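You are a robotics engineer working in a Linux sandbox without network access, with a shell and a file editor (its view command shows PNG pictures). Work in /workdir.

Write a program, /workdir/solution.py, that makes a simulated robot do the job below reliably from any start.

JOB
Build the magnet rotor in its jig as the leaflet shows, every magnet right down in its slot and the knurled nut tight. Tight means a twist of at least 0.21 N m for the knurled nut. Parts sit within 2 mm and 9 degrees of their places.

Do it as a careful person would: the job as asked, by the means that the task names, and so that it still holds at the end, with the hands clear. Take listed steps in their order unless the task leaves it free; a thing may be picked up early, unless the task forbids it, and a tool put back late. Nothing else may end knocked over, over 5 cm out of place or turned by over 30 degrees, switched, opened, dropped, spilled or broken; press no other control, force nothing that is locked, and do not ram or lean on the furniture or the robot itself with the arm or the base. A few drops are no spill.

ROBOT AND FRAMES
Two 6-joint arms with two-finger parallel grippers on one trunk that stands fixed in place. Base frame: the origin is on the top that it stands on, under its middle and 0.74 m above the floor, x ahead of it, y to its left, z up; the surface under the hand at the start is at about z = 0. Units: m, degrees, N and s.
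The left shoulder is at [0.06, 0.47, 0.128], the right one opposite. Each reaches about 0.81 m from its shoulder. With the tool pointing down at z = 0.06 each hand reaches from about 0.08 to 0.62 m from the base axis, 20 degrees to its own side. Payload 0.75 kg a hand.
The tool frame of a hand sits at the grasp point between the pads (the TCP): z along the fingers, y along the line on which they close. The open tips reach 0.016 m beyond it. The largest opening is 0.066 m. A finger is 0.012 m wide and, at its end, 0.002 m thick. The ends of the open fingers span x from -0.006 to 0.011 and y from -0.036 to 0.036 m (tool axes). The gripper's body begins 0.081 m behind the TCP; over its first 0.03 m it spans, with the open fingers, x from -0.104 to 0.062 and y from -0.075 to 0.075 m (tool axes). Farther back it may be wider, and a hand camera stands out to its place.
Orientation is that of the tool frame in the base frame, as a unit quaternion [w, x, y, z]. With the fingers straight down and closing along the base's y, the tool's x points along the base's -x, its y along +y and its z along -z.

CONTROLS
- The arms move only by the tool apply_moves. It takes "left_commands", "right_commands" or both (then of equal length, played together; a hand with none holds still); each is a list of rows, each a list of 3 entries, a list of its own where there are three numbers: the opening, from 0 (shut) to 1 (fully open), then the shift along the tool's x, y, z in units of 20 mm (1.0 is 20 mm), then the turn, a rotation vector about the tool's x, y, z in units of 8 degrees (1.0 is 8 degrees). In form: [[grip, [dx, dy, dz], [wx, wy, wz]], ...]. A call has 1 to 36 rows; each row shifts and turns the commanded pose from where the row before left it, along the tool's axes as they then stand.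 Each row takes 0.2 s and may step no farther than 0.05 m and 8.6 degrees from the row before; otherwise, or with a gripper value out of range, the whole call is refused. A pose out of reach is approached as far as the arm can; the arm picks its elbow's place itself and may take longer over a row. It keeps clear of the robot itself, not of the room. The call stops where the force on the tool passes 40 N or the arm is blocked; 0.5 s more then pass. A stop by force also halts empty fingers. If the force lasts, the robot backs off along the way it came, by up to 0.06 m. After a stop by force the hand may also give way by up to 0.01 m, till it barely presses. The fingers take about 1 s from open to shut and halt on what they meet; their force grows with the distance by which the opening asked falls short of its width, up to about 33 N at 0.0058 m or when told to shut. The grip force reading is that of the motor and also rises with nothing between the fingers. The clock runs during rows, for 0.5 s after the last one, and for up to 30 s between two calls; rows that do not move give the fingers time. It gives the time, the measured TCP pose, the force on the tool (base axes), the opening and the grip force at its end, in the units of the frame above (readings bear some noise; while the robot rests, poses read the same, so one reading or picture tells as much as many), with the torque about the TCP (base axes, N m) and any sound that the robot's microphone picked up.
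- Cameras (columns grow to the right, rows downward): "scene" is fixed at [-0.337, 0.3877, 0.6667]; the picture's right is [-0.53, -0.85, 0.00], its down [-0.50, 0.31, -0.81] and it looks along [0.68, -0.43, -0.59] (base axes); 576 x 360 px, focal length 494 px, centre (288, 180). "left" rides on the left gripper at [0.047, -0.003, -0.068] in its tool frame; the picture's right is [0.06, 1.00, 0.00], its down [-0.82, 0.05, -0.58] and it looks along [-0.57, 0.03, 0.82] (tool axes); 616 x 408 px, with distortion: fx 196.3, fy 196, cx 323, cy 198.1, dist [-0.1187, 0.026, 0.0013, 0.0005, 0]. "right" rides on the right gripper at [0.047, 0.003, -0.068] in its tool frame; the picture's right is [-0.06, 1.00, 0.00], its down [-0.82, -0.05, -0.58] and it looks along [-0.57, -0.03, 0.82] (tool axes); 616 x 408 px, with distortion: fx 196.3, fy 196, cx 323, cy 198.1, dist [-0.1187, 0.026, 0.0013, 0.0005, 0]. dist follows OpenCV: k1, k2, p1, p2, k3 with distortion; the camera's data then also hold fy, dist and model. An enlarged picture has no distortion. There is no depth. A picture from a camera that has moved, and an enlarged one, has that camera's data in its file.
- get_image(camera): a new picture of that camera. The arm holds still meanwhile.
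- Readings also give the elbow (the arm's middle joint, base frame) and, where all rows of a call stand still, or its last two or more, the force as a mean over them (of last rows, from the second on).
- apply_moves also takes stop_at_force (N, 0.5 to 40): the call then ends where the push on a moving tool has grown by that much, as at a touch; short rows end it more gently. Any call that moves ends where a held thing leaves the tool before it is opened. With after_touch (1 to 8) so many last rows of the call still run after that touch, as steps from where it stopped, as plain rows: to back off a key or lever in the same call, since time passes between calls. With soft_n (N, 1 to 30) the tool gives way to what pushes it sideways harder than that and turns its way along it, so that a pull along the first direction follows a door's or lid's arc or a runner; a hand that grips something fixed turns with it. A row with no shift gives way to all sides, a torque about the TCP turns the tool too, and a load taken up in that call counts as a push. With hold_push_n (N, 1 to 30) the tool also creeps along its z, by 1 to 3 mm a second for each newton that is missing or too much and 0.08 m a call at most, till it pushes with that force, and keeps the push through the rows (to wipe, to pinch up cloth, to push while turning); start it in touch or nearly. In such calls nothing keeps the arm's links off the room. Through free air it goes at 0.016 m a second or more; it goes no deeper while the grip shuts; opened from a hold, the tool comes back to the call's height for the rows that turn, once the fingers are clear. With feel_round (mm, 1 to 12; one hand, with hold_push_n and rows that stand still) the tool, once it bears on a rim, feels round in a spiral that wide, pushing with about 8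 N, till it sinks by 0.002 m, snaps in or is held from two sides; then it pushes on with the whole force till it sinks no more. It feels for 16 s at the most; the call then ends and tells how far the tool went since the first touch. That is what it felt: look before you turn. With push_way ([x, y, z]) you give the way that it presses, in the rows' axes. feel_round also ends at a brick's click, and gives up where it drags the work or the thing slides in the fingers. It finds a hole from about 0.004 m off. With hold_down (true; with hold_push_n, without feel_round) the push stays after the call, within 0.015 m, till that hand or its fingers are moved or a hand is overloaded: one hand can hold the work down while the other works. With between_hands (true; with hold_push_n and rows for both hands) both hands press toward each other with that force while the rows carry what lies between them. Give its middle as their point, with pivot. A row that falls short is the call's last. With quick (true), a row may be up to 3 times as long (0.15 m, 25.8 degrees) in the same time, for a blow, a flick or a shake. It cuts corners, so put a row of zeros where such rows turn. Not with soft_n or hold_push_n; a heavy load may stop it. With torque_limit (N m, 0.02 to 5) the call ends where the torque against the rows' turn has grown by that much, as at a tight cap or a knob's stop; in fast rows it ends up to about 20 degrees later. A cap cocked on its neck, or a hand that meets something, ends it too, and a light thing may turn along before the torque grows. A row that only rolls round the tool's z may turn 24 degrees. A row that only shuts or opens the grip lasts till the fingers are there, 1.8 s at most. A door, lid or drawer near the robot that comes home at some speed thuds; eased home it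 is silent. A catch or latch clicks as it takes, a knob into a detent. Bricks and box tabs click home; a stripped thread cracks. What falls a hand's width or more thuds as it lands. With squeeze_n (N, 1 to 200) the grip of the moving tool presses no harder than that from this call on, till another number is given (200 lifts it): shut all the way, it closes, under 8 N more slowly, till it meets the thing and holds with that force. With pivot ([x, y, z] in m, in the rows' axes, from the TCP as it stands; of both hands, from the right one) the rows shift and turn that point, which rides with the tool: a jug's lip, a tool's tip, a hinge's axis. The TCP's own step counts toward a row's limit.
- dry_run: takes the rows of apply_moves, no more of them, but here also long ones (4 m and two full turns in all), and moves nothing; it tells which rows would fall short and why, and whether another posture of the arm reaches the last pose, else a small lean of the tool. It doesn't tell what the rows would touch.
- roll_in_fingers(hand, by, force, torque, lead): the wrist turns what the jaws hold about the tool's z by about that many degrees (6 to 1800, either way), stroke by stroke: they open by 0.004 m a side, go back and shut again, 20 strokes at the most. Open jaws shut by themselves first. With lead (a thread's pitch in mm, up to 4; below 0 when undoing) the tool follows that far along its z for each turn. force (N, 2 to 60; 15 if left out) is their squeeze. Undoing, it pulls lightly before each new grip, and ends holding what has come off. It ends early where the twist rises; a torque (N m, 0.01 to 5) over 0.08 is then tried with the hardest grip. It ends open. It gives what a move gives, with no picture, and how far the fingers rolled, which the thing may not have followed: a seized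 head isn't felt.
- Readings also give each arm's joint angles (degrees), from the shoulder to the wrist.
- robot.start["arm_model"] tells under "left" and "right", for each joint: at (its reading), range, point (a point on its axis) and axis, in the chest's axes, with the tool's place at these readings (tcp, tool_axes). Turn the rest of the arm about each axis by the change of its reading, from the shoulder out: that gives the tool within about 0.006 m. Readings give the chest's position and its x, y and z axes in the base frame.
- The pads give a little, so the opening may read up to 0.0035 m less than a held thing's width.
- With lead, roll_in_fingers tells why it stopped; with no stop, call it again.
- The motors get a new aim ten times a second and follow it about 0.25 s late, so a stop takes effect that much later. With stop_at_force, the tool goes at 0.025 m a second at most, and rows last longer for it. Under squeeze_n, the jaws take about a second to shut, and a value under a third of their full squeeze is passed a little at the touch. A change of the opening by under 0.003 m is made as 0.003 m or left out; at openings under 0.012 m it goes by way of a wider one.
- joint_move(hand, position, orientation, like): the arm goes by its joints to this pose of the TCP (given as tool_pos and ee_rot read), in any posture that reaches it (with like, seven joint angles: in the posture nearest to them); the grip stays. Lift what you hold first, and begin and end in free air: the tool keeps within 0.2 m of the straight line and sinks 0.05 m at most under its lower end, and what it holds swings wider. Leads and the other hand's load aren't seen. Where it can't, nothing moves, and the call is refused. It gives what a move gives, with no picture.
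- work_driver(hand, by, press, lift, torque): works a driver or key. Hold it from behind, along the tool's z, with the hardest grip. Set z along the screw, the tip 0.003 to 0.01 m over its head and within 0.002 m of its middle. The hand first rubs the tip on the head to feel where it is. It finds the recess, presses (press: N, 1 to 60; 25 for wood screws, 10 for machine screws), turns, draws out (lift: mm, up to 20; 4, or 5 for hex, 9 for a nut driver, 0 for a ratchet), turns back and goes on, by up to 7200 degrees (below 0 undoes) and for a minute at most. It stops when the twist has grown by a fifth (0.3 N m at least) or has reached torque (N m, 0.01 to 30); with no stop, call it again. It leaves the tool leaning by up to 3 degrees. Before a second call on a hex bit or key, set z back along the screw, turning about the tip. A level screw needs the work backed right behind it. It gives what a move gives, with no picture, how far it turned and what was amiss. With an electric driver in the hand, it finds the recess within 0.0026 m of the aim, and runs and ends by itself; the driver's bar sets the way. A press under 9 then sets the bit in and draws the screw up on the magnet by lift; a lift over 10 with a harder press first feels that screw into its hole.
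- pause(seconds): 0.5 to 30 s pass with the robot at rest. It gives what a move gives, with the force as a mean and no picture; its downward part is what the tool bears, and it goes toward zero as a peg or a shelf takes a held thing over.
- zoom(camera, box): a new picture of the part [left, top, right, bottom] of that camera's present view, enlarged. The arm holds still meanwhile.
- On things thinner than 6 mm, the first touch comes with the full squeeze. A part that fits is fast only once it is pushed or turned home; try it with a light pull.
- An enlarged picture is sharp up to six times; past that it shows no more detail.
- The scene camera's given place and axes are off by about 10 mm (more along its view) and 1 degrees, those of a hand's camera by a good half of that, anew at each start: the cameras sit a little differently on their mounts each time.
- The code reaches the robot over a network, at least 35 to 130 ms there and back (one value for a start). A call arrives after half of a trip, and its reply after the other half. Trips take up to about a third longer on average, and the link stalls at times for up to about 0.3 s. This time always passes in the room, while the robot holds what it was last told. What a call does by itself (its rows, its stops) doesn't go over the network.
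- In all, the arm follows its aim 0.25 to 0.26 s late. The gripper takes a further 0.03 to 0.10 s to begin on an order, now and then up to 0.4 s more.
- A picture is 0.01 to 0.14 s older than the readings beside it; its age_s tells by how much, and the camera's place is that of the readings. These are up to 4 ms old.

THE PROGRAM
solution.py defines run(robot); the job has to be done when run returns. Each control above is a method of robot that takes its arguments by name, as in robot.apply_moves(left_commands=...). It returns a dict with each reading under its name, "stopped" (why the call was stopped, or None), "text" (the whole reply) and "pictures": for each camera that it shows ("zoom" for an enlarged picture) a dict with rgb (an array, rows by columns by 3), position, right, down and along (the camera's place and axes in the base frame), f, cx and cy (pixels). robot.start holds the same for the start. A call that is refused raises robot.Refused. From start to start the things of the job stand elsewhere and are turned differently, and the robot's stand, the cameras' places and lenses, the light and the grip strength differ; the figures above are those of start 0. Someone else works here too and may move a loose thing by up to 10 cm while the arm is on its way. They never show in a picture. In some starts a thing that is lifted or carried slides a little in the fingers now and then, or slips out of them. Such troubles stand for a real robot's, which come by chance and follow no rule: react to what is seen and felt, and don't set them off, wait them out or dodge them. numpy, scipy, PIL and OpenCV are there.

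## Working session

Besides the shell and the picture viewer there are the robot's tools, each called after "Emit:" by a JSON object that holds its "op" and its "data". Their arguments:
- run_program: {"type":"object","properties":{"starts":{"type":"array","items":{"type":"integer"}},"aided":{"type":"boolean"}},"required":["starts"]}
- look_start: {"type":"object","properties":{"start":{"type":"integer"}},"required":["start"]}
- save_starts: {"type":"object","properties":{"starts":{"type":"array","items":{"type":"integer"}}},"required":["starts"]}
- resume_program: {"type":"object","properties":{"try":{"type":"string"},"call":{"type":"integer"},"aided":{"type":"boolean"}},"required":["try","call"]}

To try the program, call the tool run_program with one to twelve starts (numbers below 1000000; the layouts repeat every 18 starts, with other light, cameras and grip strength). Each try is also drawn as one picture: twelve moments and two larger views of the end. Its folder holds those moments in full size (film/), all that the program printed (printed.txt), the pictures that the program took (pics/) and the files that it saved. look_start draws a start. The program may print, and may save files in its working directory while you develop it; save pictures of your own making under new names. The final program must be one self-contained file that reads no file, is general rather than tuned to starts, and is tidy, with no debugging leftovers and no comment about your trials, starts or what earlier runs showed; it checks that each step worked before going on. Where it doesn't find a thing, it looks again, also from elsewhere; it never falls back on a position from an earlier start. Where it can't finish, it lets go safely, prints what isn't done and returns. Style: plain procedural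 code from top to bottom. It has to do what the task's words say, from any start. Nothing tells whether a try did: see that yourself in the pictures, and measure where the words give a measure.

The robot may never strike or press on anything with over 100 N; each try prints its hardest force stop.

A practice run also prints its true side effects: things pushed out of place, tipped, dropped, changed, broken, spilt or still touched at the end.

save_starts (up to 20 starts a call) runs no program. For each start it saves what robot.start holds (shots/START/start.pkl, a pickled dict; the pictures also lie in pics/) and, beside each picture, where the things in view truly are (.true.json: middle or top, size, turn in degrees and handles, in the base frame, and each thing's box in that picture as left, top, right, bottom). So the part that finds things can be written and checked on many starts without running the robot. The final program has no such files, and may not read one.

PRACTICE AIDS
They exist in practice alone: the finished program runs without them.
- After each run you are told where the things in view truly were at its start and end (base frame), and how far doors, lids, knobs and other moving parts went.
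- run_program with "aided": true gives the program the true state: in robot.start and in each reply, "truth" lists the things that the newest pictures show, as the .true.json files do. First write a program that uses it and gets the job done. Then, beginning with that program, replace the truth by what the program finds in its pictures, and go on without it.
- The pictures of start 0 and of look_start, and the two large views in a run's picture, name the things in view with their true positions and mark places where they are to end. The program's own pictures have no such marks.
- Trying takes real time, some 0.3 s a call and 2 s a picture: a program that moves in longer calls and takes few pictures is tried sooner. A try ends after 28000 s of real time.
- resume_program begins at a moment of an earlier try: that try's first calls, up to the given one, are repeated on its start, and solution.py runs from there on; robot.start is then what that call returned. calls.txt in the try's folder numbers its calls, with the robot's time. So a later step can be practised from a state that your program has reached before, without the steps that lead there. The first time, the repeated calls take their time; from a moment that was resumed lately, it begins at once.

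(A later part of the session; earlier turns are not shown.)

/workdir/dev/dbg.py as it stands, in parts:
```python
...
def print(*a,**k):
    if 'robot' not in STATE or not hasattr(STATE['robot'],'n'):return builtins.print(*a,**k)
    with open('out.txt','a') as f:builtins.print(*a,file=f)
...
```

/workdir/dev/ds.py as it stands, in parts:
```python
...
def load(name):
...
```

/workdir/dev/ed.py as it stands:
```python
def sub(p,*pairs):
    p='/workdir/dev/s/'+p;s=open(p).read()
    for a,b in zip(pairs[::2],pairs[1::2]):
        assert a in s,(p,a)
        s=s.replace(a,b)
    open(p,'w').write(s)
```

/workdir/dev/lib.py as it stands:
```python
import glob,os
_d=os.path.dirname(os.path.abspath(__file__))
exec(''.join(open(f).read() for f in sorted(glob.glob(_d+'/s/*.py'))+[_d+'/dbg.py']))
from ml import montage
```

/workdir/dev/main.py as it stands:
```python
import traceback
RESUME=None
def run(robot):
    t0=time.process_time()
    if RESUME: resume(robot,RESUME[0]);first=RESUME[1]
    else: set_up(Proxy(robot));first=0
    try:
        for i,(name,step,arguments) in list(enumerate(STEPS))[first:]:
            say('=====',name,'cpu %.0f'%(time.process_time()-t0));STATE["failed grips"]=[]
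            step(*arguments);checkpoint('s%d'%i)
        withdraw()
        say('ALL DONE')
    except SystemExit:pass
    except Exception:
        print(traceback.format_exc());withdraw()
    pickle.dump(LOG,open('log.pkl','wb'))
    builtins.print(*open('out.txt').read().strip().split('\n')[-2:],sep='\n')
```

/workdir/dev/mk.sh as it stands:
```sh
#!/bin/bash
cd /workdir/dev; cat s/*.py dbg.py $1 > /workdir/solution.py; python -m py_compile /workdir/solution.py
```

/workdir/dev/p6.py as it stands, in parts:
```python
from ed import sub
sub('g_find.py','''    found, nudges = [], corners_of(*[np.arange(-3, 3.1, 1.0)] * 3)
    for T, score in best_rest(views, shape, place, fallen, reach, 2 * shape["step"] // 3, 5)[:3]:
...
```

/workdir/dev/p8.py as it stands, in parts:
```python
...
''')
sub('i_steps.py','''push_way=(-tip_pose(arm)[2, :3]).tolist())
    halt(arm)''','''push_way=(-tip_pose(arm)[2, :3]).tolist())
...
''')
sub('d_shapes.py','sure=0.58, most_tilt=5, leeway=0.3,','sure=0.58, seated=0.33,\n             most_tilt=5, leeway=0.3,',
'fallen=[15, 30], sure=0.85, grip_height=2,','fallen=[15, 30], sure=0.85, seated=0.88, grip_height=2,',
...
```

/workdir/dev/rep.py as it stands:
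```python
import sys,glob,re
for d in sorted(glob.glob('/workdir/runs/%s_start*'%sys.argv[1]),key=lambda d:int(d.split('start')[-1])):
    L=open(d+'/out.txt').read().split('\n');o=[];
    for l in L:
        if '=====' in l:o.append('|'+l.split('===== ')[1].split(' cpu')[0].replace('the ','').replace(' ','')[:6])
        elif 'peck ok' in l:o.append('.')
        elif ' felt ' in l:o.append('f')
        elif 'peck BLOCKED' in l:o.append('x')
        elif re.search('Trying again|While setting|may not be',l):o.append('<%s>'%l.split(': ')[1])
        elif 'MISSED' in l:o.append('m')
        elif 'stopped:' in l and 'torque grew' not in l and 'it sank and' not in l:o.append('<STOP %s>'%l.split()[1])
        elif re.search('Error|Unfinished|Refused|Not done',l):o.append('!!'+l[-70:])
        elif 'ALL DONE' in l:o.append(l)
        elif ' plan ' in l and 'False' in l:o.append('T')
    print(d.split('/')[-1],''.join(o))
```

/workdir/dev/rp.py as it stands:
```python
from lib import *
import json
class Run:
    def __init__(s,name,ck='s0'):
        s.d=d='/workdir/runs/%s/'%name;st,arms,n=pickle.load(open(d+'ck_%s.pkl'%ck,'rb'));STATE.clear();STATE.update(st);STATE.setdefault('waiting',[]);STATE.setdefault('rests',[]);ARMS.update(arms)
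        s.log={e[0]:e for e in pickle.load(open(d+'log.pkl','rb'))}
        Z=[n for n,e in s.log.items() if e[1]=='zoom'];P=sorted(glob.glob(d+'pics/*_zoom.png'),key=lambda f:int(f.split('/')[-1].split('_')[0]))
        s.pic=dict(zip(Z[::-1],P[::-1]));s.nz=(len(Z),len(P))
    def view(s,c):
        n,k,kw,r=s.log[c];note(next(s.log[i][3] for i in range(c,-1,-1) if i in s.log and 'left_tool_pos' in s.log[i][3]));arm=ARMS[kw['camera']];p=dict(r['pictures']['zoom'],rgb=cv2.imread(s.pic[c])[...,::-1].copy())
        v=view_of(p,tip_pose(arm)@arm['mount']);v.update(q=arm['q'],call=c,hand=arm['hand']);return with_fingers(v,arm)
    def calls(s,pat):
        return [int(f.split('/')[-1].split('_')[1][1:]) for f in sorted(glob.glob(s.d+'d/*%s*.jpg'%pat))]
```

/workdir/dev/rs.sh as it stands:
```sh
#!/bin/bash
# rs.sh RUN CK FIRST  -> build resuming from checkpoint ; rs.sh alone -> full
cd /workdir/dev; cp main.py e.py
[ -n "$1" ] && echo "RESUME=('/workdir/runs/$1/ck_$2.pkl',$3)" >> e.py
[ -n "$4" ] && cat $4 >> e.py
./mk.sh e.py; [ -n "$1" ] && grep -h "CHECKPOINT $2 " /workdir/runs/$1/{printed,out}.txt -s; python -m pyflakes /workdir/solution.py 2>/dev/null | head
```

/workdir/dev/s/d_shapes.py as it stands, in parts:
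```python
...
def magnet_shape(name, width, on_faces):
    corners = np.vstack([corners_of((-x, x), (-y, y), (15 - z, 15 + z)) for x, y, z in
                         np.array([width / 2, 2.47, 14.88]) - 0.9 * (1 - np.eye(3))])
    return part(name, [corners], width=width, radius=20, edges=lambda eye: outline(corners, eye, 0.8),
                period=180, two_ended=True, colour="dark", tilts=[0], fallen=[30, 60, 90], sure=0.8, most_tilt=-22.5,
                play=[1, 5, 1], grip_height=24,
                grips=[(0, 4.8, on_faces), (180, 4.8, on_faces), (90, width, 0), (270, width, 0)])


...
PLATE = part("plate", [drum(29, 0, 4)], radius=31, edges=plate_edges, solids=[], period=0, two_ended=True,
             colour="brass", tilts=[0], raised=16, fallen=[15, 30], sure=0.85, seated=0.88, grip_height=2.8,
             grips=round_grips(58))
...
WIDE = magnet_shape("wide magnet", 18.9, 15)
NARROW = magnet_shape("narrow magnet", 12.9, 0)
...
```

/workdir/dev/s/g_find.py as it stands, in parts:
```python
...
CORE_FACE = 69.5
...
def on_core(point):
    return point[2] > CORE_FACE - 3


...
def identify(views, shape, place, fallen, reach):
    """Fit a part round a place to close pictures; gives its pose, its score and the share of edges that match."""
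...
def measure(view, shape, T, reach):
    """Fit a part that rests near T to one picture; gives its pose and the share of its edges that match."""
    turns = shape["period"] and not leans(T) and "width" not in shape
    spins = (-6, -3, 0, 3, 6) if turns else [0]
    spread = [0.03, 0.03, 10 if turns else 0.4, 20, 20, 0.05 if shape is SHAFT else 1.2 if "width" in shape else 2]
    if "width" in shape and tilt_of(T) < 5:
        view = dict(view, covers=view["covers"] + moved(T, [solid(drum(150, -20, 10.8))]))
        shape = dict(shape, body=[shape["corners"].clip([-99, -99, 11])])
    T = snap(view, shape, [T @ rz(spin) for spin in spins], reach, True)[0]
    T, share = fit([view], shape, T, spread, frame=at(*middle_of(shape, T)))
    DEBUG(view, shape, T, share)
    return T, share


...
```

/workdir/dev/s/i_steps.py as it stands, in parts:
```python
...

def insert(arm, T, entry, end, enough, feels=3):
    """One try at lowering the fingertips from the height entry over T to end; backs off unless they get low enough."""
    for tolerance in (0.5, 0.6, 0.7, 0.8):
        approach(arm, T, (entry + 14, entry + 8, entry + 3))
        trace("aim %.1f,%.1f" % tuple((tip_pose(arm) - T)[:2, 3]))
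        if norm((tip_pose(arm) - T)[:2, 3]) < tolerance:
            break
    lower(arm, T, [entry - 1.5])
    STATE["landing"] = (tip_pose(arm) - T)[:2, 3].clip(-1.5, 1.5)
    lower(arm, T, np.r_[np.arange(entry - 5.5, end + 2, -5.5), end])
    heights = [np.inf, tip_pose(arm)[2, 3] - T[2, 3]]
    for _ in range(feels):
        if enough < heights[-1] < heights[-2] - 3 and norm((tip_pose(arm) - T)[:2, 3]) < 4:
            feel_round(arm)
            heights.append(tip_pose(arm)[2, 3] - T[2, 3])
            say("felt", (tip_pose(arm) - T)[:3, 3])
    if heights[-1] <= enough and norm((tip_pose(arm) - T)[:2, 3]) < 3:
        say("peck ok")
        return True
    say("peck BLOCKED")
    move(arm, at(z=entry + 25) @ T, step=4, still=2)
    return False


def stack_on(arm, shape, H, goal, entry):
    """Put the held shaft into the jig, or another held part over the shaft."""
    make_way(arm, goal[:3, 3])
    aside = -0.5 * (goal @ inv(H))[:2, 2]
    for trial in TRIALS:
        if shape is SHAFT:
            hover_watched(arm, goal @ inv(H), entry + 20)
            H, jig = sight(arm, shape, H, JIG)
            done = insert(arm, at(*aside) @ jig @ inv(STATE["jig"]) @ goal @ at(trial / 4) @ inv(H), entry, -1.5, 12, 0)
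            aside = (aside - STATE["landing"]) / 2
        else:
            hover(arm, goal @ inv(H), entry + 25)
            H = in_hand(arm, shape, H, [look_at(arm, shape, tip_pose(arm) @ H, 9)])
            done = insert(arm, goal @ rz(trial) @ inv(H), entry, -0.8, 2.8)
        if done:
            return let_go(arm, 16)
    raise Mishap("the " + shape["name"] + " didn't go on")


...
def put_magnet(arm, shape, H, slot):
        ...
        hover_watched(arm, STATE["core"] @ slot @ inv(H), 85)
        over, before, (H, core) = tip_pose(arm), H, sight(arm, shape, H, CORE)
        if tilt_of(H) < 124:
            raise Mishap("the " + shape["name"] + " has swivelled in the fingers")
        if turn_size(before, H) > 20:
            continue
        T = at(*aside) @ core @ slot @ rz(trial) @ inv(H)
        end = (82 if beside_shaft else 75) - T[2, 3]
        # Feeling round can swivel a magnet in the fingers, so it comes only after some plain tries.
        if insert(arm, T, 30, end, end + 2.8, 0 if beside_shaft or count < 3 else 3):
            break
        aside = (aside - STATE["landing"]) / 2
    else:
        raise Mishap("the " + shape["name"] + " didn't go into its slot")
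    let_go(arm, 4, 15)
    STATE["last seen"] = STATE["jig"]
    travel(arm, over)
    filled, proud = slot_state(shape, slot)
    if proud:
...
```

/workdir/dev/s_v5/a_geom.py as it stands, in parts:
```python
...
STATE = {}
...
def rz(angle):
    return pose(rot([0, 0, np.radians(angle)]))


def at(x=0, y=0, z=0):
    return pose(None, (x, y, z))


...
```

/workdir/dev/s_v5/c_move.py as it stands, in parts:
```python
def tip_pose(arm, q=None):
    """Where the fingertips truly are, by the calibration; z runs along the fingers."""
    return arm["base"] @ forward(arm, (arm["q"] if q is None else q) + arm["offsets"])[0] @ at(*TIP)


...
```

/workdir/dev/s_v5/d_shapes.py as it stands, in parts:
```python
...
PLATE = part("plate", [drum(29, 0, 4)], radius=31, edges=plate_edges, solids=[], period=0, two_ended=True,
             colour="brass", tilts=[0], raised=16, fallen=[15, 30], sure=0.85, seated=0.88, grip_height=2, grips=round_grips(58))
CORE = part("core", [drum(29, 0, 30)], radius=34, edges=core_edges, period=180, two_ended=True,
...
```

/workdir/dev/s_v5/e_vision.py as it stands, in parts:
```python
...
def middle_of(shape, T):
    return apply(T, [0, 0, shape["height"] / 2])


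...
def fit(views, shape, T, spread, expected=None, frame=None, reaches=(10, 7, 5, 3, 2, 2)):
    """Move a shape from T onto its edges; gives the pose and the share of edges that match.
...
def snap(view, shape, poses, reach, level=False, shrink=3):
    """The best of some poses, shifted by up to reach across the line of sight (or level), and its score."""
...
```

View /workdir/m1.png

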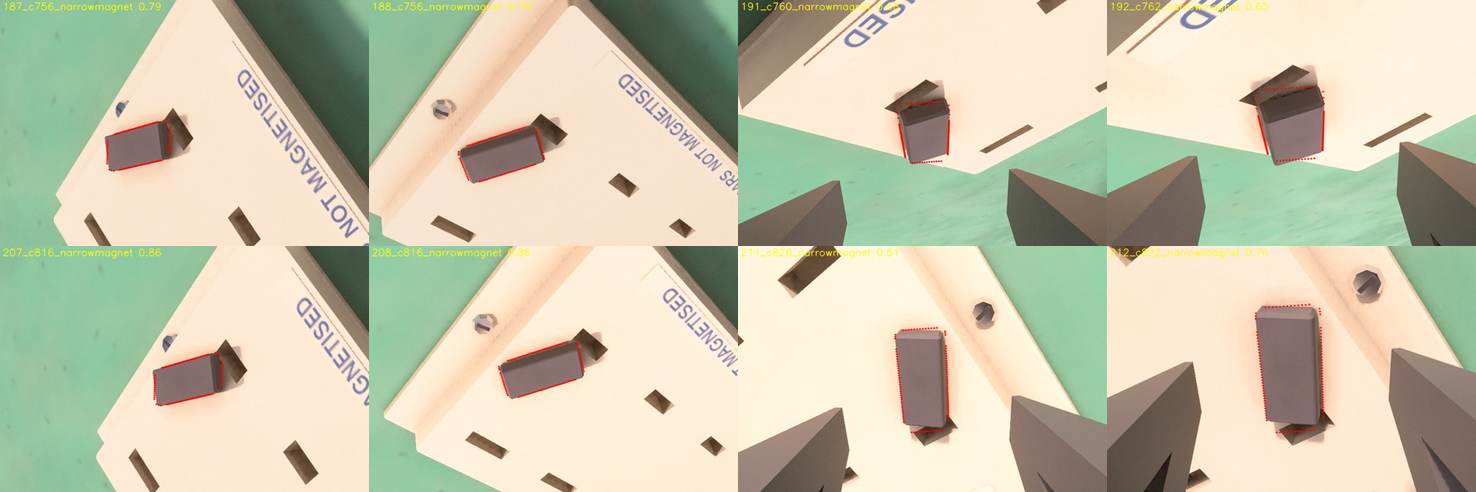

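```bash
cd /workdir/dev; cat > t51.py <<'E'
from rp import *
import re
R=Run('065_start298','s4')
for c,ms in((756,(760,762)),(786,(790,792)),(816,(820,822))):
    Z=[n for n in range(c-5,c+1) if R.log[n][1]=='zoom'][-2:]
    T,s,sh=identify([R.view(n) for n in Z],NARROW,np.array([300,-249,16.]),True,8)
    o=[middle_of(NARROW,T)]
    for n,reach in zip(ms,(12,3)):
        T,sh=measure(R.view(n),NARROW,T,reach);o+=[middle_of(NARROW,T),'%.2f'%sh]
    print(*o)
for st in (306,308,310,313,315,317):
    R=Run('062_start%d'%st,'m14_0');W=list(STATE['waiting']);n0=pickle.load(open(R.d+'ck_m14_0.pkl','rb'))[2]
    cs=[c for c in sorted(R.calls('magnet')) if c>n0 and not glob.glob(R.d+'d/*_c%d_*held*'%c)];o=''
    for i,T in enumerate(W):
        shape=WIDE if i<3 else NARROW;z=T[2,3]
        for n,reach in zip(cs[2*i:2*i+2],(12,3)):
            T,sh=measure(R.view(n),shape,T,reach);o+='%.1f '%(T[2,3]-z)
        o+='| '
    print(st,len(cs),o)
E
python t51.py
```

```text
[300.56 -249.44  15.98] [293.56 -245.50  19.58] 0.74 [294.46 -245.83  19.07] 0.67
[300.06 -249.69  16.54] [299.63 -248.23  17.45] 0.81 [297.41 -247.70  22.17] 0.72
[299.92 -249.45  15.92] [301.36 -251.68  22.27] 0.59 [303.05 -253.45  23.57] 0.79
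306 14 -0.8 -0.8 | -1.0 -0.4 | -0.6 -0.8 | -0.3 -0.4 | -0.4 0.1 | -0.8 -0.4 | -0.6 -0.4 | 
308 14 0.9 1.9 | 0.9 0.5 | 0.9 2.1 | 1.0 0.6 | 1.7 1.9 | 1.0 0.9 | 0.9 2.2 | 
310 14 -0.2 -0.1 | -0.2 -0.2 | -0.0 -0.1 | -0.4 -0.2 | -0.4 -0.2 | -0.3 -0.3 | -0.0 -0.1 | 
313 14 -0.1 -0.1 | 0.2 0.2 | -0.0 -0.1 | 0.4 0.4 | 0.5 0.2 | 0.6 0.4 | 0.5 0.4 | 
315 14 -0.8 -0.7 | -0.6 -0.5 | -0.8 -0.4 | -0.4 -0.7 | -1.0 -0.7 | -1.0 -0.5 | -1.1 -0.6 | 
317 14 0.8 0.8 | 0.9 0.9 | 1.4 1.0 | 1.3 0.9 | 0.9 1.1 | 1.2 1.2 | 1.2 1.5 | 
```

```bash
cd /workdir/dev; python - <<'E'
from ed import sub
sub('d_shapes.py','grip_height=2.8,','grip_height=2,','''play=[1, 5, 1], grip_height=24,''','''raised=14.8, play=[1, 5, 1], grip_height=24,''')
sub('g_find.py','''    T = snap(view, shape, [T @ rz(spin) for spin in spins], reach, True)[0]
    T, share = fit([view], shape, T, spread, frame=at(*middle_of(shape, T)))
''','''    level = snap(view, shape, [T @ rz(spin) for spin in spins], reach, True)[0]
    frame = at(*middle_of(shape, level))
    T, share = fit([view], shape, level, spread, frame=frame)
    if "width" in shape and abs(T[2, 3] - level[2, 3]) > 3:  # A shadow was taken for an edge.
        T, share = fit([view], shape, level, spread[:5] + [0.05], frame=frame, reaches=(7, 5, 3, 2, 2))
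''')
sub('i_steps.py','''def insert(arm, T, entry, end, enough, feels=3):
    """One try at lowering the fingertips from the height entry over T to end; backs off unless they get low enough."""''',
'''def insert(arm, T, entry, end, enough, feel_below):
    """One try at lowering the fingertips from the height entry over T to end; backs off unless they get low enough.

    A part that is held up at less than the height feel_below is eased on by feeling round.
    """''',
'''    heights = [np.inf, tip_pose(arm)[2, 3] - T[2, 3]]
    for _ in range(feels):
''','''    heights = [feel_below + 3, tip_pose(arm)[2, 3] - T[2, 3]]
    for _ in range(3):
''',
'''            done = insert(arm, goal @ rz(trial) @ inv(H), entry, -0.8, 2.8)
''','''            T = goal @ rz(trial) @ inv(H)
            # The fingertips stand out below the upper plate, so they may meet the core before it does.
            enough = max(2.8, CORE_FACE + 1.8 - T[2, 3]) if on_core(goal[:3, 3]) else 2.8
            done = insert(arm, T, entry, -0.8, enough, np.inf)
''',
'''        # Feeling round can swivel a magnet in the fingers, so it comes only after some plain tries.
        if insert(arm, T, 30, end, end + 2.8, 0 if beside_shaft or count < 3 else 3):
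''','''        # Feeling round on the core's face can swivel a magnet in the fingers, so plain tries come first.
        if insert(arm, T, 30, end, max(end + 2.8, 24), 0 if beside_shaft else 28 if count < 3 else np.inf):
''')
E
python t51.py | head -3; sed -n '/^def insert/,/^def on_jig/p' s/i_steps.py; grep -n '"raised"' s/*.py
```

```text
[300.56 -249.44  15.98] [300.52 -248.49  15.97] 0.78 [294.83 -246.00  18.88] 0.68
[300.06 -249.69  16.54] [299.63 -248.23  17.45] 0.81 [299.82 -248.43  17.44] 0.86
[299.92 -249.45  15.92] [300.31 -248.51  15.91] 0.87 [300.23 -248.74  15.93] 0.56
def insert(arm, T, entry, end, enough, feel_below):
    """One try at lowering the fingertips from the height entry over T to end; backs off unless they get low enough.

    A part that is held up at less than the height feel_below is eased on by feeling round.
    """
    for tolerance in (0.5, 0.6, 0.7, 0.8):
        approach(arm, T, (entry + 14, entry + 8, entry + 3))
        trace("aim %.1f,%.1f" % tuple((tip_pose(arm) - T)[:2, 3]))
        if norm((tip_pose(arm) - T)[:2, 3]) < tolerance:
            break
    lower(arm, T, [entry - 1.5])
    STATE["landing"] = (tip_pose(arm) - T)[:2, 3].clip(-1.5, 1.5)
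    lower(arm, T, np.r_[np.arange(entry - 5.5, end + 2, -5.5), end])
    heights = [feel_below + 3, tip_pose(arm)[2, 3] - T[2, 3]]
    for _ in range(3):
        if enough < heights[-1] < heights[-2] - 3 and norm((tip_pose(arm) - T)[:2, 3]) < 4:
            feel_round(arm)
            heights.append(tip_pose(arm)[2, 3] - T[2, 3])
            say("felt", (tip_pose(arm) - T)[:3, 3])
    if heights[-1] <= enough and norm((tip_pose(arm) - T)[:2, 3]) < 3:
        say("peck ok")
        return True
    say("peck BLOCKED")
    move(arm, at(z=entry + 25) @ T, step=4, still=2)
    return False


def stack_on(arm, shape, H, goal, entry):
    """Put the held shaft into the jig, or another held part over the shaft."""
    make_way(arm, goal[:3, 3])
    aside = -0.5 * (goal @ inv(H))[:2, 2]
    for trial in TRIALS:
        if shape is SHAFT:
            hover_watched(arm, goal @ inv(H), entry + 20)
            H, jig = sight(arm, shape, H, JIG)
            done = insert(arm, at(*aside) @ jig @ inv(STATE["jig"]) @ goal @ at(trial / 4) @ inv(H), entry, -1.5, 12, 0)
            aside = (aside - STATE["landing"]) / 2
        else:
            hover(arm, goal @ inv(H), entry + 25)
            H = in_hand(arm, shape, H, [look_at(arm, shape, tip_pose(arm) @ H, 9)])
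            T = goal @ rz(trial) @ inv(H)
            # The fingertips stand out below the upper plate, so they may meet the core before it does.
            enough = max(2.8, CORE_FACE + 1.8 - T[2, 3]) if on_core(goal[:3, 3]) else 2.8
            done = insert(arm, T, entry, -0.8, enough, np.inf)
        if done:
            return let_go(arm, 16)
    raise Mishap("the " + shape["name"] + " didn't go on")


def on_jig(shape, seat):
s/g_find.py:146:                poses.append(at(z=shape["raised"] * (not fallen) - bottom_of(shape, T)) @ T)
s/g_find.py:261:        for level in (0, shape["raised"], CORE_FACE):
```

```bash
cd /workdir/dev; python strip.py | grep -v "UNDEFINED top"; ./rs.sh
```

```text
unused []
1784 lines
```

Emit:
{"op": "run_program", "data": {"starts": [318,319,320,321,322,323,324,325,326,327,328,329]}}

```text
start 318: the program ran to its end; ended at 1780 s after 882 calls; force stops 0; side effects: none; picture: runs/066_start318/film.png
truly, at the start (base frame, m): rotor shaft middle [0.143, 0.366, 0.042], turned 66.0 degrees; brass end plate middle [0.3, 0.309, 0.018], turned -90.0 degrees; brass end plate middle [0.3, 0.221, 0.018], turned -90.0 degrees; slotted rotor core middle [0.36, 0.009, 0.015], turned 51.0 degrees; wide magnet middle [0.293, -0.109, 0.019], turned -90.0 degrees; wide magnet middle [0.293, -0.153, 0.019], turned -90.0 degrees; wide magnet middle [0.293, -0.197, 0.019], turned -90.0 degrees; wide magnet middle [0.293, -0.241, 0.019], turned -90.0 degrees; narrow magnet middle [0.233, -0.109, 0.019], turned -90.0 degrees; narrow magnet middle [0.233, -0.153, 0.019], turned -90.0 degrees; narrow magnet middle [0.233, -0.197, 0.019], turned -90.0 degrees; narrow magnet middle [0.233, -0.241, 0.019], turned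 -90.0 degrees; knurled nut middle [0.174, 0.109, 0.008], turned 18.0 degrees; leaflet middle [0.541, 0.079, 0.133], turned -86.0 degrees
truly, at the end (base frame, m): rotor shaft middle [0.235, 0.05, 0.05], turned 88.0 degrees; brass end plate middle [0.235, 0.05, 0.072], turned 11.0 degrees; brass end plate middle [0.235, 0.05, 0.038], turned 103.0 degrees; slotted rotor core middle [0.235, 0.05, 0.055], turned -94.0 degrees; wide magnet middle [0.234, 0.036, 0.055], turned -4.0 degrees; wide magnet middle [0.249, 0.049, 0.055], turned -94.0 degrees; wide magnet middle [0.236, 0.064, 0.055], turned -4.0 degrees; wide magnet middle [0.221, 0.051, 0.055], turned -94.0 degrees; narrow magnet middle [0.233, 0.027, 0.055], turned 176.0 degrees; narrow magnet middle [0.257, 0.048, 0.055], turned 87.0 degrees; narrow magnet middle [0.236, 0.072, 0.055], turned 176.0 degrees; narrow magnet middle [0.212, 0.052, 0.055], turned 86.0 degrees; knurled nut middle [0.235, 0.05, 0.082], turned -104.0 degrees
CHECKPOINT s8 call 877 t 1772.6
[882 1780s] ALL DONE

start 319: the program ran to its end; ended at 1385 s after 773 calls; force stops 0; side effects: none; picture: runs/066_start319/film.png
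truly, at the start (base frame, m): rotor shaft middle [0.363, 0.124, 0.042], turned 0.0 degrees; brass end plate middle [0.35, 0.309, 0.018], turned -90.0 degrees; brass end plate middle [0.35, 0.221, 0.018], turned -90.0 degrees; slotted rotor core middle [0.142, 0.34, 0.015], turned -144.0 degrees; wide magnet middle [0.343, -0.109, 0.019], turned -90.0 degrees; wide magnet middle [0.343, -0.153, 0.019], turned -90.0 degrees; wide magnet middle [0.343, -0.197, 0.019], turned -90.0 degrees; wide magnet middle [0.343, -0.241, 0.019], turned -90.0 degrees; narrow magnet middle [0.283, -0.109, 0.019], turned -90.0 degrees; narrow magnet middle [0.283, -0.153, 0.019], turned -90.0 degrees; narrow magnet middle [0.283, -0.197, 0.019], turned -90.0 degrees; narrow magnet middle [0.283, -0.241, 0.019], turned -90.0 degrees; knurled nut middle [0.203, 0.115, 0.008], turned -24.0 degrees; leaflet middle [0.547, 0.04, 0.133], turned -85.0 degrees
truly, at the end (base frame, m): rotor shaft middle [0.285, 0.05, 0.05], turned 88.0 degrees; brass end plate middle [0.285, 0.05, 0.038], turned -95.0 degrees; brass end plate middle [0.285, 0.05, 0.072], turned -81.0 degrees; slotted rotor core middle [0.285, 0.05, 0.055], turned 84.0 degrees; wide magnet middle [0.284, 0.036, 0.055], turned -6.0 degrees; wide magnet middle [0.299, 0.049, 0.055], turned -96.0 degrees; wide magnet middle [0.286, 0.064, 0.055], turned -6.0 degrees; wide magnet middle [0.271, 0.051, 0.055], turned -95.0 degrees; narrow magnet middle [0.283, 0.027, 0.055], turned 174.0 degrees; narrow magnet middle [0.308, 0.048, 0.055], turned -96.0 degrees; narrow magnet middle [0.287, 0.072, 0.055], turned -6.0 degrees; narrow magnet middle [0.263, 0.052, 0.055], turned -96.0 degrees; knurled nut middle [0.285, 0.05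, 0.082], turned -23.0 degrees
CHECKPOINT s8 call 768 t 1377.2
[773 1385s] ALL DONE

start 320: the program ran to its end; ended at 1254 s after 690 calls; force stops 0; side effects: none; picture: runs/066_start320/film.png
truly, at the start (base frame, m): rotor shaft middle [0.368, 0.128, 0.042], turned 144.0 degrees; brass end plate middle [0.35, 0.309, 0.018], turned -90.0 degrees; brass end plate middle [0.35, 0.221, 0.018], turned -90.0 degrees; slotted rotor core middle [0.195, 0.466, 0.015], turned 56.0 degrees; wide magnet middle [0.343, -0.109, 0.019], turned -90.0 degrees; wide magnet middle [0.343, -0.153, 0.019], turned -90.0 degrees; wide magnet middle [0.343, -0.197, 0.019], turned -90.0 degrees; wide magnet middle [0.343, -0.241, 0.019], turned -90.0 degrees; narrow magnet middle [0.283, -0.109, 0.019], turned -90.0 degrees; narrow magnet middle [0.283, -0.153, 0.019], turned -90.0 degrees; narrow magnet middle [0.283, -0.197, 0.019], turned -90.0 degrees; narrow magnet middle [0.283, -0.241, 0.019], turned -90.0 degrees; knurled nut middle [0.161, 0.114, 0.008], turned 109.0 degrees; leaflet middle [0.582, 0.075, 0.133], turned -95.0 degrees
truly, at the end (base frame, m): rotor shaft middle [0.285, 0.05, 0.05], turned 88.0 degrees; brass end plate middle [0.285, 0.05, 0.038], turned -94.0 degrees; brass end plate middle [0.285, 0.05, 0.072], turned -83.0 degrees; slotted rotor core middle [0.285, 0.05, 0.055], turned -94.0 degrees; knurled nut middle [0.285, 0.05, 0.082], turned 7.0 degrees
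CHECKPOINT s8 call 685 t 1246.5
[690 1254s] ALL DONE

start 321: the program ran to its end; ended at 1410 s after 795 calls; force stops 0; side effects: none; picture: runs/066_start321/film.png
truly, at the start (base frame, m): rotor shaft middle [0.053, 0.072, 0.042], turned -52.0 degrees; brass end plate middle [0.25, 0.359, 0.018], turned -90.0 degrees; brass end plate middle [0.25, 0.271, 0.018], turned -90.0 degrees; slotted rotor core middle [0.205, 0.483, 0.015], turned 97.0 degrees; wide magnet middle [0.243, -0.059, 0.019], turned -90.0 degrees; wide magnet middle [0.243, -0.103, 0.019], turned -90.0 degrees; wide magnet middle [0.243, -0.147, 0.019], turned -90.0 degrees; wide magnet middle [0.243, -0.191, 0.019], turned -90.0 degrees; narrow magnet middle [0.183, -0.059, 0.019], turned -90.0 degrees; narrow magnet middle [0.183, -0.103, 0.019], turned -90.0 degrees; narrow magnet middle [0.183, -0.147, 0.019], turned -90.0 degrees; narrow magnet middle [0.183, -0.191, 0.019], turned -90.0 degrees; knurled nut middle [0.063, 0.151, 0.008], turned 106.0 degrees; leaflet middle [0.472, 0.179, 0.133], turned -94.0 degrees
truly, at the end (base frame, m): rotor shaft middle [0.185, 0.1, 0.05], turned 88.0 degrees; brass end plate middle [0.185, 0.1, 0.038], turned -94.0 degrees; brass end plate middle [0.185, 0.1, 0.072], turned -76.0 degrees; slotted rotor core middle [0.185, 0.1, 0.055], turned -94.0 degrees; wide magnet middle [0.184, 0.086, 0.055], turned -5.0 degrees; wide magnet middle [0.199, 0.099, 0.055], turned -94.0 degrees; knurled nut middle [0.185, 0.1, 0.082], turned 102.0 degrees; leaflet middle [0.472, 0.179, 0.133], turned -94.0 degrees
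CHECKPOINT s8 call 789 t 1398.0
[795 1410s] ALL DONE

start 322: the program ran to its end; ended at 1565 s after 851 calls; force stops 0; side effects: none; picture: runs/066_start322/film.png
truly, at the start (base frame, m): rotor shaft middle [0.382, 0.041, 0.042], turned 90.0 degrees; brass end plate middle [0.35, 0.309, 0.018], turned -90.0 degrees; brass end plate middle [0.35, 0.221, 0.018], turned -90.0 degrees; slotted rotor core middle [0.305, 0.475, 0.015], turned 176.0 degrees; wide magnet middle [0.343, -0.109, 0.019], turned -90.0 degrees; wide magnet middle [0.343, -0.153, 0.019], turned -90.0 degrees; wide magnet middle [0.343, -0.197, 0.019], turned -90.0 degrees; wide magnet middle [0.343, -0.241, 0.019], turned -90.0 degrees; narrow magnet middle [0.283, -0.109, 0.019], turned -90.0 degrees; narrow magnet middle [0.283, -0.153, 0.019], turned -90.0 degrees; narrow magnet middle [0.283, -0.197, 0.019], turned -90.0 degrees; narrow magnet middle [0.283, -0.241, 0.019], turned -90.0 degrees; knurled nut middle [0.18, 0.261, 0.008], turned -170.0 degrees; leaflet middle [0.556, 0.12, 0.133], turned -93.0 degrees
truly, at the end (base frame, m): rotor shaft middle [0.285, 0.05, 0.05], turned -92.0 degrees; brass end plate middle [0.285, 0.05, 0.072], turned 176.0 degrees; brass end plate middle [0.285, 0.05, 0.038], turned -96.0 degrees; slotted rotor core middle [0.285, 0.05, 0.055], turned 84.0 degrees; wide magnet middle [0.284, 0.036, 0.055], turned -6.0 degrees; wide magnet middle [0.299, 0.049, 0.055], turned -96.0 degrees; wide magnet middle [0.287, 0.064, 0.055], turned -6.0 degrees; wide magnet middle [0.271, 0.052, 0.055], turned -96.0 degrees; narrow magnet middle [0.283, 0.028, 0.055], turned 174.0 degrees; narrow magnet middle [0.307,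 0.048, 0.055], turned -96.0 degrees; narrow magnet middle [0.287, 0.072, 0.055], turned -6.0 degrees; narrow magnet middle [0.263, 0.053, 0.055], turned -96.0 degrees; knurled nut middle [0.285, 0.05, 0.082], turned 100.0 degrees
CHECKPOINT s8 call 846 t 1556.0
[851 1565s] ALL DONE

start 323: the program ran to its end; ended at 1472 s after 825 calls; force stops 0; side effects: none; picture: runs/066_start323/film.png
truly, at the start (base frame, m): rotor shaft middle [0.184, 0.376, 0.042], turned -107.0 degrees; brass end plate middle [0.35, 0.309, 0.018], turned -90.0 degrees; brass end plate middle [0.35, 0.221, 0.018], turned -90.0 degrees; slotted rotor core middle [0.353, 0.47, 0.015], turned -151.0 degrees; wide magnet middle [0.343, -0.109, 0.019], turned -90.0 degrees; wide magnet middle [0.343, -0.153, 0.019], turned -90.0 degrees; wide magnet middle [0.343, -0.197, 0.019], turned -90.0 degrees; wide magnet middle [0.343, -0.241, 0.019], turned -90.0 degrees; narrow magnet middle [0.283, -0.109, 0.019], turned -90.0 degrees; narrow magnet middle [0.283, -0.153, 0.019], turned -90.0 degrees; narrow magnet middle [0.283, -0.197, 0.019], turned -90.0 degrees; narrow magnet middle [0.283, -0.241, 0.019], turned -90.0 degrees; knurled nut middle [0.177, 0.286, 0.008], turned 159.0 degrees
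truly, at the end (base frame, m): rotor shaft middle [0.285, 0.05, 0.05], turned 88.0 degrees; brass end plate middle [0.285, 0.05, 0.038], turned -93.0 degrees; brass end plate middle [0.285, 0.05, 0.072], turned 176.0 degrees; slotted rotor core middle [0.285, 0.05, 0.055], turned -94.0 degrees; wide magnet middle [0.284, 0.036, 0.055], turned -3.0 degrees; wide magnet middle [0.299, 0.049, 0.055], turned -94.0 degrees; wide magnet middle [0.286, 0.064, 0.055], turned -4.0 degrees; wide magnet middle [0.271, 0.051, 0.055], turned -93.0 degrees; narrow magnet middle [0.283, 0.028, 0.055], turned 176.0 degrees; narrow magnet middle [0.308, 0.049, 0.055], turned -93.0 degrees; knurled nut middle [0.285, 0.05, 0.082], turned 98.0 degrees
CHECKPOINT s8 call 820 t 1464.8
[825 1472s] ALL DONE

start 324: the program ran to its end; ended at 1423 s after 804 calls; force stops 0; side effects: none; picture: runs/066_start324/film.png
truly, at the start (base frame, m): rotor shaft middle [0.216, -0.08, 0.042], turned -101.0 degrees; brass end plate middle [0.35, 0.309, 0.018], turned -90.0 degrees; brass end plate middle [0.35, 0.221, 0.018], turned -90.0 degrees; slotted rotor core middle [0.436, 0.269, 0.015], turned -115.0 degrees; wide magnet middle [0.343, -0.109, 0.019], turned -90.0 degrees; wide magnet middle [0.343, -0.153, 0.019], turned -90.0 degrees; wide magnet middle [0.343, -0.197, 0.019], turned -90.0 degrees; wide magnet middle [0.343, -0.241, 0.019], turned -90.0 degrees; narrow magnet middle [0.283, -0.109, 0.019], turned -90.0 degrees; narrow magnet middle [0.283, -0.153, 0.019], turned -90.0 degrees; narrow magnet middle [0.283, -0.197, 0.019], turned -90.0 degrees; narrow magnet middle [0.283, -0.241, 0.019], turned -90.0 degrees; knurled nut middle [0.266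, 0.314, 0.008], turned 48.0 degrees; leaflet middle [0.552, -0.047, 0.133], turned -74.0 degrees
truly, at the end (base frame, m): rotor shaft middle [0.285, 0.05, 0.05], turned -92.0 degrees; brass end plate middle [0.285, 0.05, 0.072], turned -78.0 degrees; brass end plate middle [0.285, 0.05, 0.038], turned 87.0 degrees; slotted rotor core middle [0.285, 0.05, 0.055], turned -95.0 degrees; wide magnet middle [0.284, 0.036, 0.055], turned -5.0 degrees; wide magnet middle [0.299, 0.049, 0.055], turned -95.0 degrees; wide magnet middle [0.286, 0.064, 0.055], turned -4.0 degrees; wide magnet middle [0.271, 0.051, 0.055], turned -95.0 degrees; narrow magnet middle [0.283, 0.028, 0.055], turned 176.0 degrees; narrow magnet middle [0.307, 0.048, 0.055], turned -94.0 degrees; narrow magnet middle [0.287, 0.072, 0.055], turned -4.0 degrees; narrow magnet middle [0.263, 0.052, 0.055], turned -95.0 degrees; knurled nut middle [0.285, 0.05, 0.082], turned -75.0 degrees
CHECKPOINT s8 call 799 t 1415.6
[804 1423s] ALL DONE

start 325: the program ran to its end; ended at 1549 s after 847 calls; force stops 0; side effects: none; picture: runs/066_start325/film.png
truly, at the start (base frame, m): rotor shaft middle [0.304, 0.038, 0.042], turned -134.0 degrees; brass end plate middle [0.3, 0.309, 0.018], turned -90.0 degrees; brass end plate middle [0.3, 0.221, 0.018], turned -90.0 degrees; slotted rotor core middle [0.29, 0.423, 0.015], turned 171.0 degrees; wide magnet middle [0.293, -0.109, 0.019], turned -90.0 degrees; wide magnet middle [0.293, -0.153, 0.019], turned -90.0 degrees; wide magnet middle [0.293, -0.197, 0.019], turned -90.0 degrees; wide magnet middle [0.293, -0.241, 0.019], turned -90.0 degrees; narrow magnet middle [0.233, -0.109, 0.019], turned -90.0 degrees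; narrow magnet middle [0.233, -0.153, 0.019], turned -90.0 degrees; narrow magnet middle [0.233, -0.197, 0.019], turned -90.0 degrees; narrow magnet middle [0.233, -0.241, 0.019], turned -90.0 degrees; knurled nut middle [0.148, 0.067, 0.008], turned -131.0 degrees; leaflet middle [0.482, 0.055, 0.133], turned -102.0 degrees
truly, at the end (base frame, m): rotor shaft middle [0.235, 0.05, 0.05], turned 88.0 degrees; brass end plate middle [0.235, 0.05, 0.038], turned 87.0 degrees; brass end plate middle [0.235, 0.05, 0.072], turned 104.0 degrees; slotted rotor core middle [0.235, 0.05, 0.055], turned -95.0 degrees; wide magnet middle [0.236, 0.064, 0.055], turned -5.0 degrees; wide magnet middle [0.221, 0.052, 0.055], turned -95.0 degrees; wide magnet middle [0.234, 0.036, 0.055], turned -5.0 degrees; wide magnet middle [0.249, 0.049, 0.055], turned -95.0 degrees; narrow magnet middle [0.237, 0.073, 0.055], turned 175.0 degrees; narrow magnet middle [0.213, 0.052, 0.055], turned -95.0 degrees; knurled nut middle [0.235, 0.05, 0.082], turned 50.0 degrees
CHECKPOINT s8 call 841 t 1536.9
[847 1549s] ALL DONE

start 326: the program ran to its end; ended at 1469 s after 829 calls; force stops 0; side effects: none; picture: runs/066_start326/film.png
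truly, at the start (base frame, m): rotor shaft middle [0.226, 0.438, 0.042], turned -162.0 degrees; brass end plate middle [0.3, 0.359, 0.018], turned -90.0 degrees; brass end plate middle [0.3, 0.271, 0.018], turned -90.0 degrees; slotted rotor core middle [0.406, 0.368, 0.015], turned 47.0 degrees; wide magnet middle [0.293, -0.059, 0.019], turned -90.0 degrees; wide magnet middle [0.293, -0.103, 0.019], turned -90.0 degrees; wide magnet middle [0.293, -0.147, 0.019], turned -90.0 degrees; wide magnet middle [0.293, -0.191, 0.019], turned -90.0 degrees; narrow magnet middle [0.233, -0.059, 0.019], turned -90.0 degrees; narrow magnet middle [0.233, -0.103, 0.019], turned -90.0 degrees; narrow magnet middle [0.233, -0.147, 0.019], turned -90.0 degrees; narrow magnet middle [0.233, -0.191, 0.019], turned -90.0 degrees; knurled nut middle [0.244, 0.183, 0.008], turned -175.0 degrees
truly, at the end (base frame, m): rotor shaft middle [0.235, 0.1, 0.05], turned 88.0 degrees; brass end plate middle [0.235, 0.1, 0.072], turned -80.0 degrees; brass end plate middle [0.235, 0.1, 0.038], turned -55.0 degrees; slotted rotor core middle [0.235, 0.1, 0.055], turned 85.0 degrees; knurled nut middle [0.235, 0.1, 0.082], turned 80.0 degrees
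CHECKPOINT s8 call 823 t 1456.0
[829 1469s] ALL DONE

start 327: the program ran to its end; ended at 1314 s after 730 calls; force stops 0; side effects: none; picture: runs/066_start327/film.png
truly, at the start (base frame, m): rotor shaft middle [0.422, 0.081, 0.042], turned 126.0 degrees; brass end plate middle [0.35, 0.359, 0.018], turned -90.0 degrees; brass end plate middle [0.35, 0.271, 0.018], turned -90.0 degrees; slotted rotor core middle [0.069, 0.273, 0.015], turned 5.0 degrees; wide magnet middle [0.343, -0.059, 0.019], turned -90.0 degrees; wide magnet middle [0.343, -0.103, 0.019], turned -90.0 degrees; wide magnet middle [0.343, -0.147, 0.019], turned -90.0 degrees; wide magnet middle [0.343, -0.191, 0.019], turned -90.0 degrees; narrow magnet middle [0.283, -0.059, 0.019], turned -90.0 degrees; narrow magnet middle [0.283, -0.103, 0.019], turned -90.0 degrees; narrow magnet middle [0.283, -0.147, 0.019], turned -90.0 degrees; narrow magnet middle [0.283, -0.191, 0.019], turned -90.0 degrees; knurled nut middle [0.228, 0.188, 0.008], turned -145.0 degrees; leaflet middle [0.607, 0.118, 0.133], turned -92.0 degrees
truly, at the end (base frame, m): rotor shaft middle [0.285, 0.1, 0.05], turned 88.0 degrees; brass end plate middle [0.285, 0.1, 0.038], turned -95.0 degrees; brass end plate middle [0.285, 0.1, 0.072], turned 174.0 degrees; slotted rotor core middle [0.285, 0.1, 0.055], turned -95.0 degrees; wide magnet middle [0.284, 0.086, 0.055], turned -5.0 degrees; wide magnet middle [0.299, 0.099, 0.055], turned 85.0 degrees; wide magnet middle [0.286, 0.114, 0.055], turned -4.0 degrees; wide magnet middle [0.271, 0.101, 0.055], turned 85.0 degrees; narrow magnet middle [0.283, 0.077, 0.055], turned 174.0 degrees; narrow magnet middle [0.308, 0.098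, 0.055], turned -95.0 degrees; narrow magnet middle [0.287, 0.122, 0.055], turned -5.0 degrees; narrow magnet middle [0.263, 0.102, 0.055], turned -95.0 degrees; knurled nut middle [0.285, 0.1, 0.082], turned 109.0 degrees
CHECKPOINT s8 call 725 t 1307.0
[730 1314s] ALL DONE

start 328: the program ran to its end; ended at 1462 s after 834 calls; force stops 0; side effects: none; picture: runs/066_start328/film.png
truly, at the start (base frame, m): rotor shaft middle [0.331, 0.246, 0.042], turned 83.0 degrees; brass end plate middle [0.25, 0.309, 0.018], turned -90.0 degrees; brass end plate middle [0.25, 0.221, 0.018], turned -90.0 degrees; slotted rotor core middle [0.042, 0.286, 0.015], turned 149.0 degrees; wide magnet middle [0.243, -0.109, 0.019], turned -90.0 degrees; wide magnet middle [0.243, -0.153, 0.019], turned -90.0 degrees; wide magnet middle [0.243, -0.197, 0.019], turned -90.0 degrees; wide magnet middle [0.243, -0.241, 0.019], turned -90.0 degrees; narrow magnet middle [0.183, -0.109, 0.019], turned -90.0 degrees; narrow magnet middle [0.183, -0.153, 0.019], turned -90.0 degrees; narrow magnet middle [0.183, -0.197, 0.019], turned -90.0 degrees; narrow magnet middle [0.183, -0.241, 0.019], turned -90.0 degrees; knurled nut middle [0.137, 0.079, 0.012], turned -42.0 degrees; leaflet middle [0.515, 0.069, 0.133], turned -93.0 degrees
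truly, at the end (base frame, m): rotor shaft middle [0.185, 0.05, 0.05], turned -92.0 degrees; brass end plate middle [0.185, 0.05, 0.072], turned -84.0 degrees; brass end plate middle [0.185, 0.05, 0.038], turned 86.0 degrees; slotted rotor core middle [0.185, 0.05, 0.055], turned -94.0 degrees; wide magnet middle [0.184, 0.036, 0.055], turned -3.0 degrees; wide magnet middle [0.199, 0.049, 0.055], turned -93.0 degrees; wide magnet middle [0.186, 0.064, 0.055], turned -3.0 degrees; wide magnet middle [0.171, 0.051, 0.055], turned -94.0 degrees; narrow magnet middle [0.183, 0.028, 0.055], turned 176.0 degrees; narrow magnet middle [0.208, 0.049, 0.055], turned 87.0 degrees; narrow magnet middle [0.186, 0.072, 0.055], turned 175.0 degrees; narrow magnet middle [0.163, 0.052, 0.055], turned -93.0 degrees; knurled nut middle [0.185, 0.05, 0.082], turned 31.0 degrees
CHECKPOINT s8 call 829 t 1450.9
[834 1462s] ALL DONE

start 329: the program ran to its end; ended at 1977 s after 1143 calls; force stops 0; side effects: none; picture: runs/066_start329/film.png
truly, at the start (base frame, m): rotor shaft middle [0.321, 0.47, 0.042], turned 71.0 degrees; brass end plate middle [0.35, 0.309, 0.018], turned -90.0 degrees; brass end plate middle [0.35, 0.221, 0.018], turned -90.0 degrees; slotted rotor core middle [0.058, 0.252, 0.015], turned 37.0 degrees; wide magnet middle [0.343, -0.109, 0.019], turned -90.0 degrees; wide magnet middle [0.343, -0.153, 0.019], turned -90.0 degrees; wide magnet middle [0.343, -0.197, 0.019], turned -90.0 degrees; wide magnet middle [0.343, -0.241, 0.019], turned -90.0 degrees; narrow magnet middle [0.283, -0.109, 0.019], turned -90.0 degrees; narrow magnet middle [0.283, -0.153, 0.019], turned -90.0 degrees; narrow magnet middle [0.283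, -0.197, 0.019], turned -90.0 degrees; narrow magnet middle [0.283, -0.241, 0.019], turned -90.0 degrees; knurled nut middle [0.17, 0.118, 0.008], turned -36.0 degrees; leaflet middle [0.555, 0.022, 0.133], turned -91.0 degrees
truly, at the end (base frame, m): rotor shaft middle [0.285, 0.05, 0.05], turned 90.0 degrees; brass end plate middle [0.285, 0.05, 0.038], turned -91.0 degrees; brass end plate middle [0.285, 0.05, 0.072], turned 173.0 degrees; slotted rotor core middle [0.285, 0.05, 0.055], turned 89.0 degrees; wide magnet middle [0.284, 0.036, 0.055], turned -1.0 degrees; wide magnet middle [0.299, 0.05, 0.055], turned -90.0 degrees; wide magnet middle [0.285, 0.064, 0.055], turned -1.0 degrees; wide magnet middle [0.271, 0.05, 0.055], turned -91.0 degrees; narrow magnet middle [0.285, 0.028, 0.055], turned 179.0 degrees; narrow magnet middle [0.307, 0.05, 0.055], turned -91.0 degrees; narrow magnet middle [0.285, 0.073, 0.055], turned 179.0 degrees; narrow magnet middle [0.262, 0.05, 0.055], turned -91.0 degrees; knurled nut middle [0.285, 0.05, 0.082], turned -37.0 degrees
CHECKPOINT s8 call 1138 t 1968.6
[1143 1977s] ALL DONE
```

```bash
cd /workdir/dev; python rep.py 066
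```

```text
066_start318 |findin|shaftT.|lowerp.|core.|widema....|narrowx....|upperp.|nutT<the nut isn't where it was>T<the nut isn't where it was>T<the nut isn't where it was>T<the nut isn't where it was>T<the nut isn't where it was>TT.|tightem[882 1780s] ALL DONE
066_start319 |findin|shaft.|lowerp.|core<the core isn't where it was>f.|widema....|narrowx....|upperp.|nut.|tighte[773 1385s] ALL DONE
066_start320 |findin|shaft.|lowerp.|core.|widema...x.|narrow....|upperp.|nut.|tighte[690 1254s] ALL DONE
066_start321 |findin|shaftT.|lowerp.|coref.|widema....|narrowx.x..xxxf.|upperp.|nut.|tighte[795 1410s] ALL DONE
066_start322 |findin|shaft.|lowerp.|core.|widema....|narrow<the fingers didn't get round the narrow magnet>xx...xxxf.|upperp.|nut.|tightem[851 1565s] ALL DONE
066_start323 |findin|shaftT.|lowerp.|core<the core isn't where it was>.|widema....|narrowxxx..xx..|upperp.|nut.|tighte[825 1472s] ALL DONE
066_start324 |findin|shaft.|lowerp.|core.|widema..xx..|narrow....|upperp.|nutTT.|tighte[804 1423s] ALL DONE
066_start325 |findin|shaftxx.|lowerp.|core<the core isn't where it was>.|widemaxxxfxf....|narrow.x...|upperp.|nut.|tighte[847 1549s] ALL DONE
066_start326 |findin|shaft.|lowerp<STOP 160><the part left the fingers>.|core.|widema.x..xxxx.|narrow...xx.|upperp.|nut.|tighte[829 1469s] ALL DONE
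066_start327 |findin|shaftxxx.|lowerp.|core.|widema...x.|narrow...x.|upperp.|nut.|tighte[730 1314s] ALL DONE
066_start328 |findin|shaftx.|lowerp.|core.|widema....|narrow.xxxf.xx..|upperp.|nut.|tighte[834 1462s] ALL DONE
066_start329 |findin|shaft.|lowerpff.|core<STOP 200><the part left the fingers>.|widemaxxxf.xxxfx<the wide magnet has swivelled in the fingers>xxx.xxx...|narrow.xxxfxf...|upperp.|nutf.|tighte[1143 1977s] ALL DONE
```

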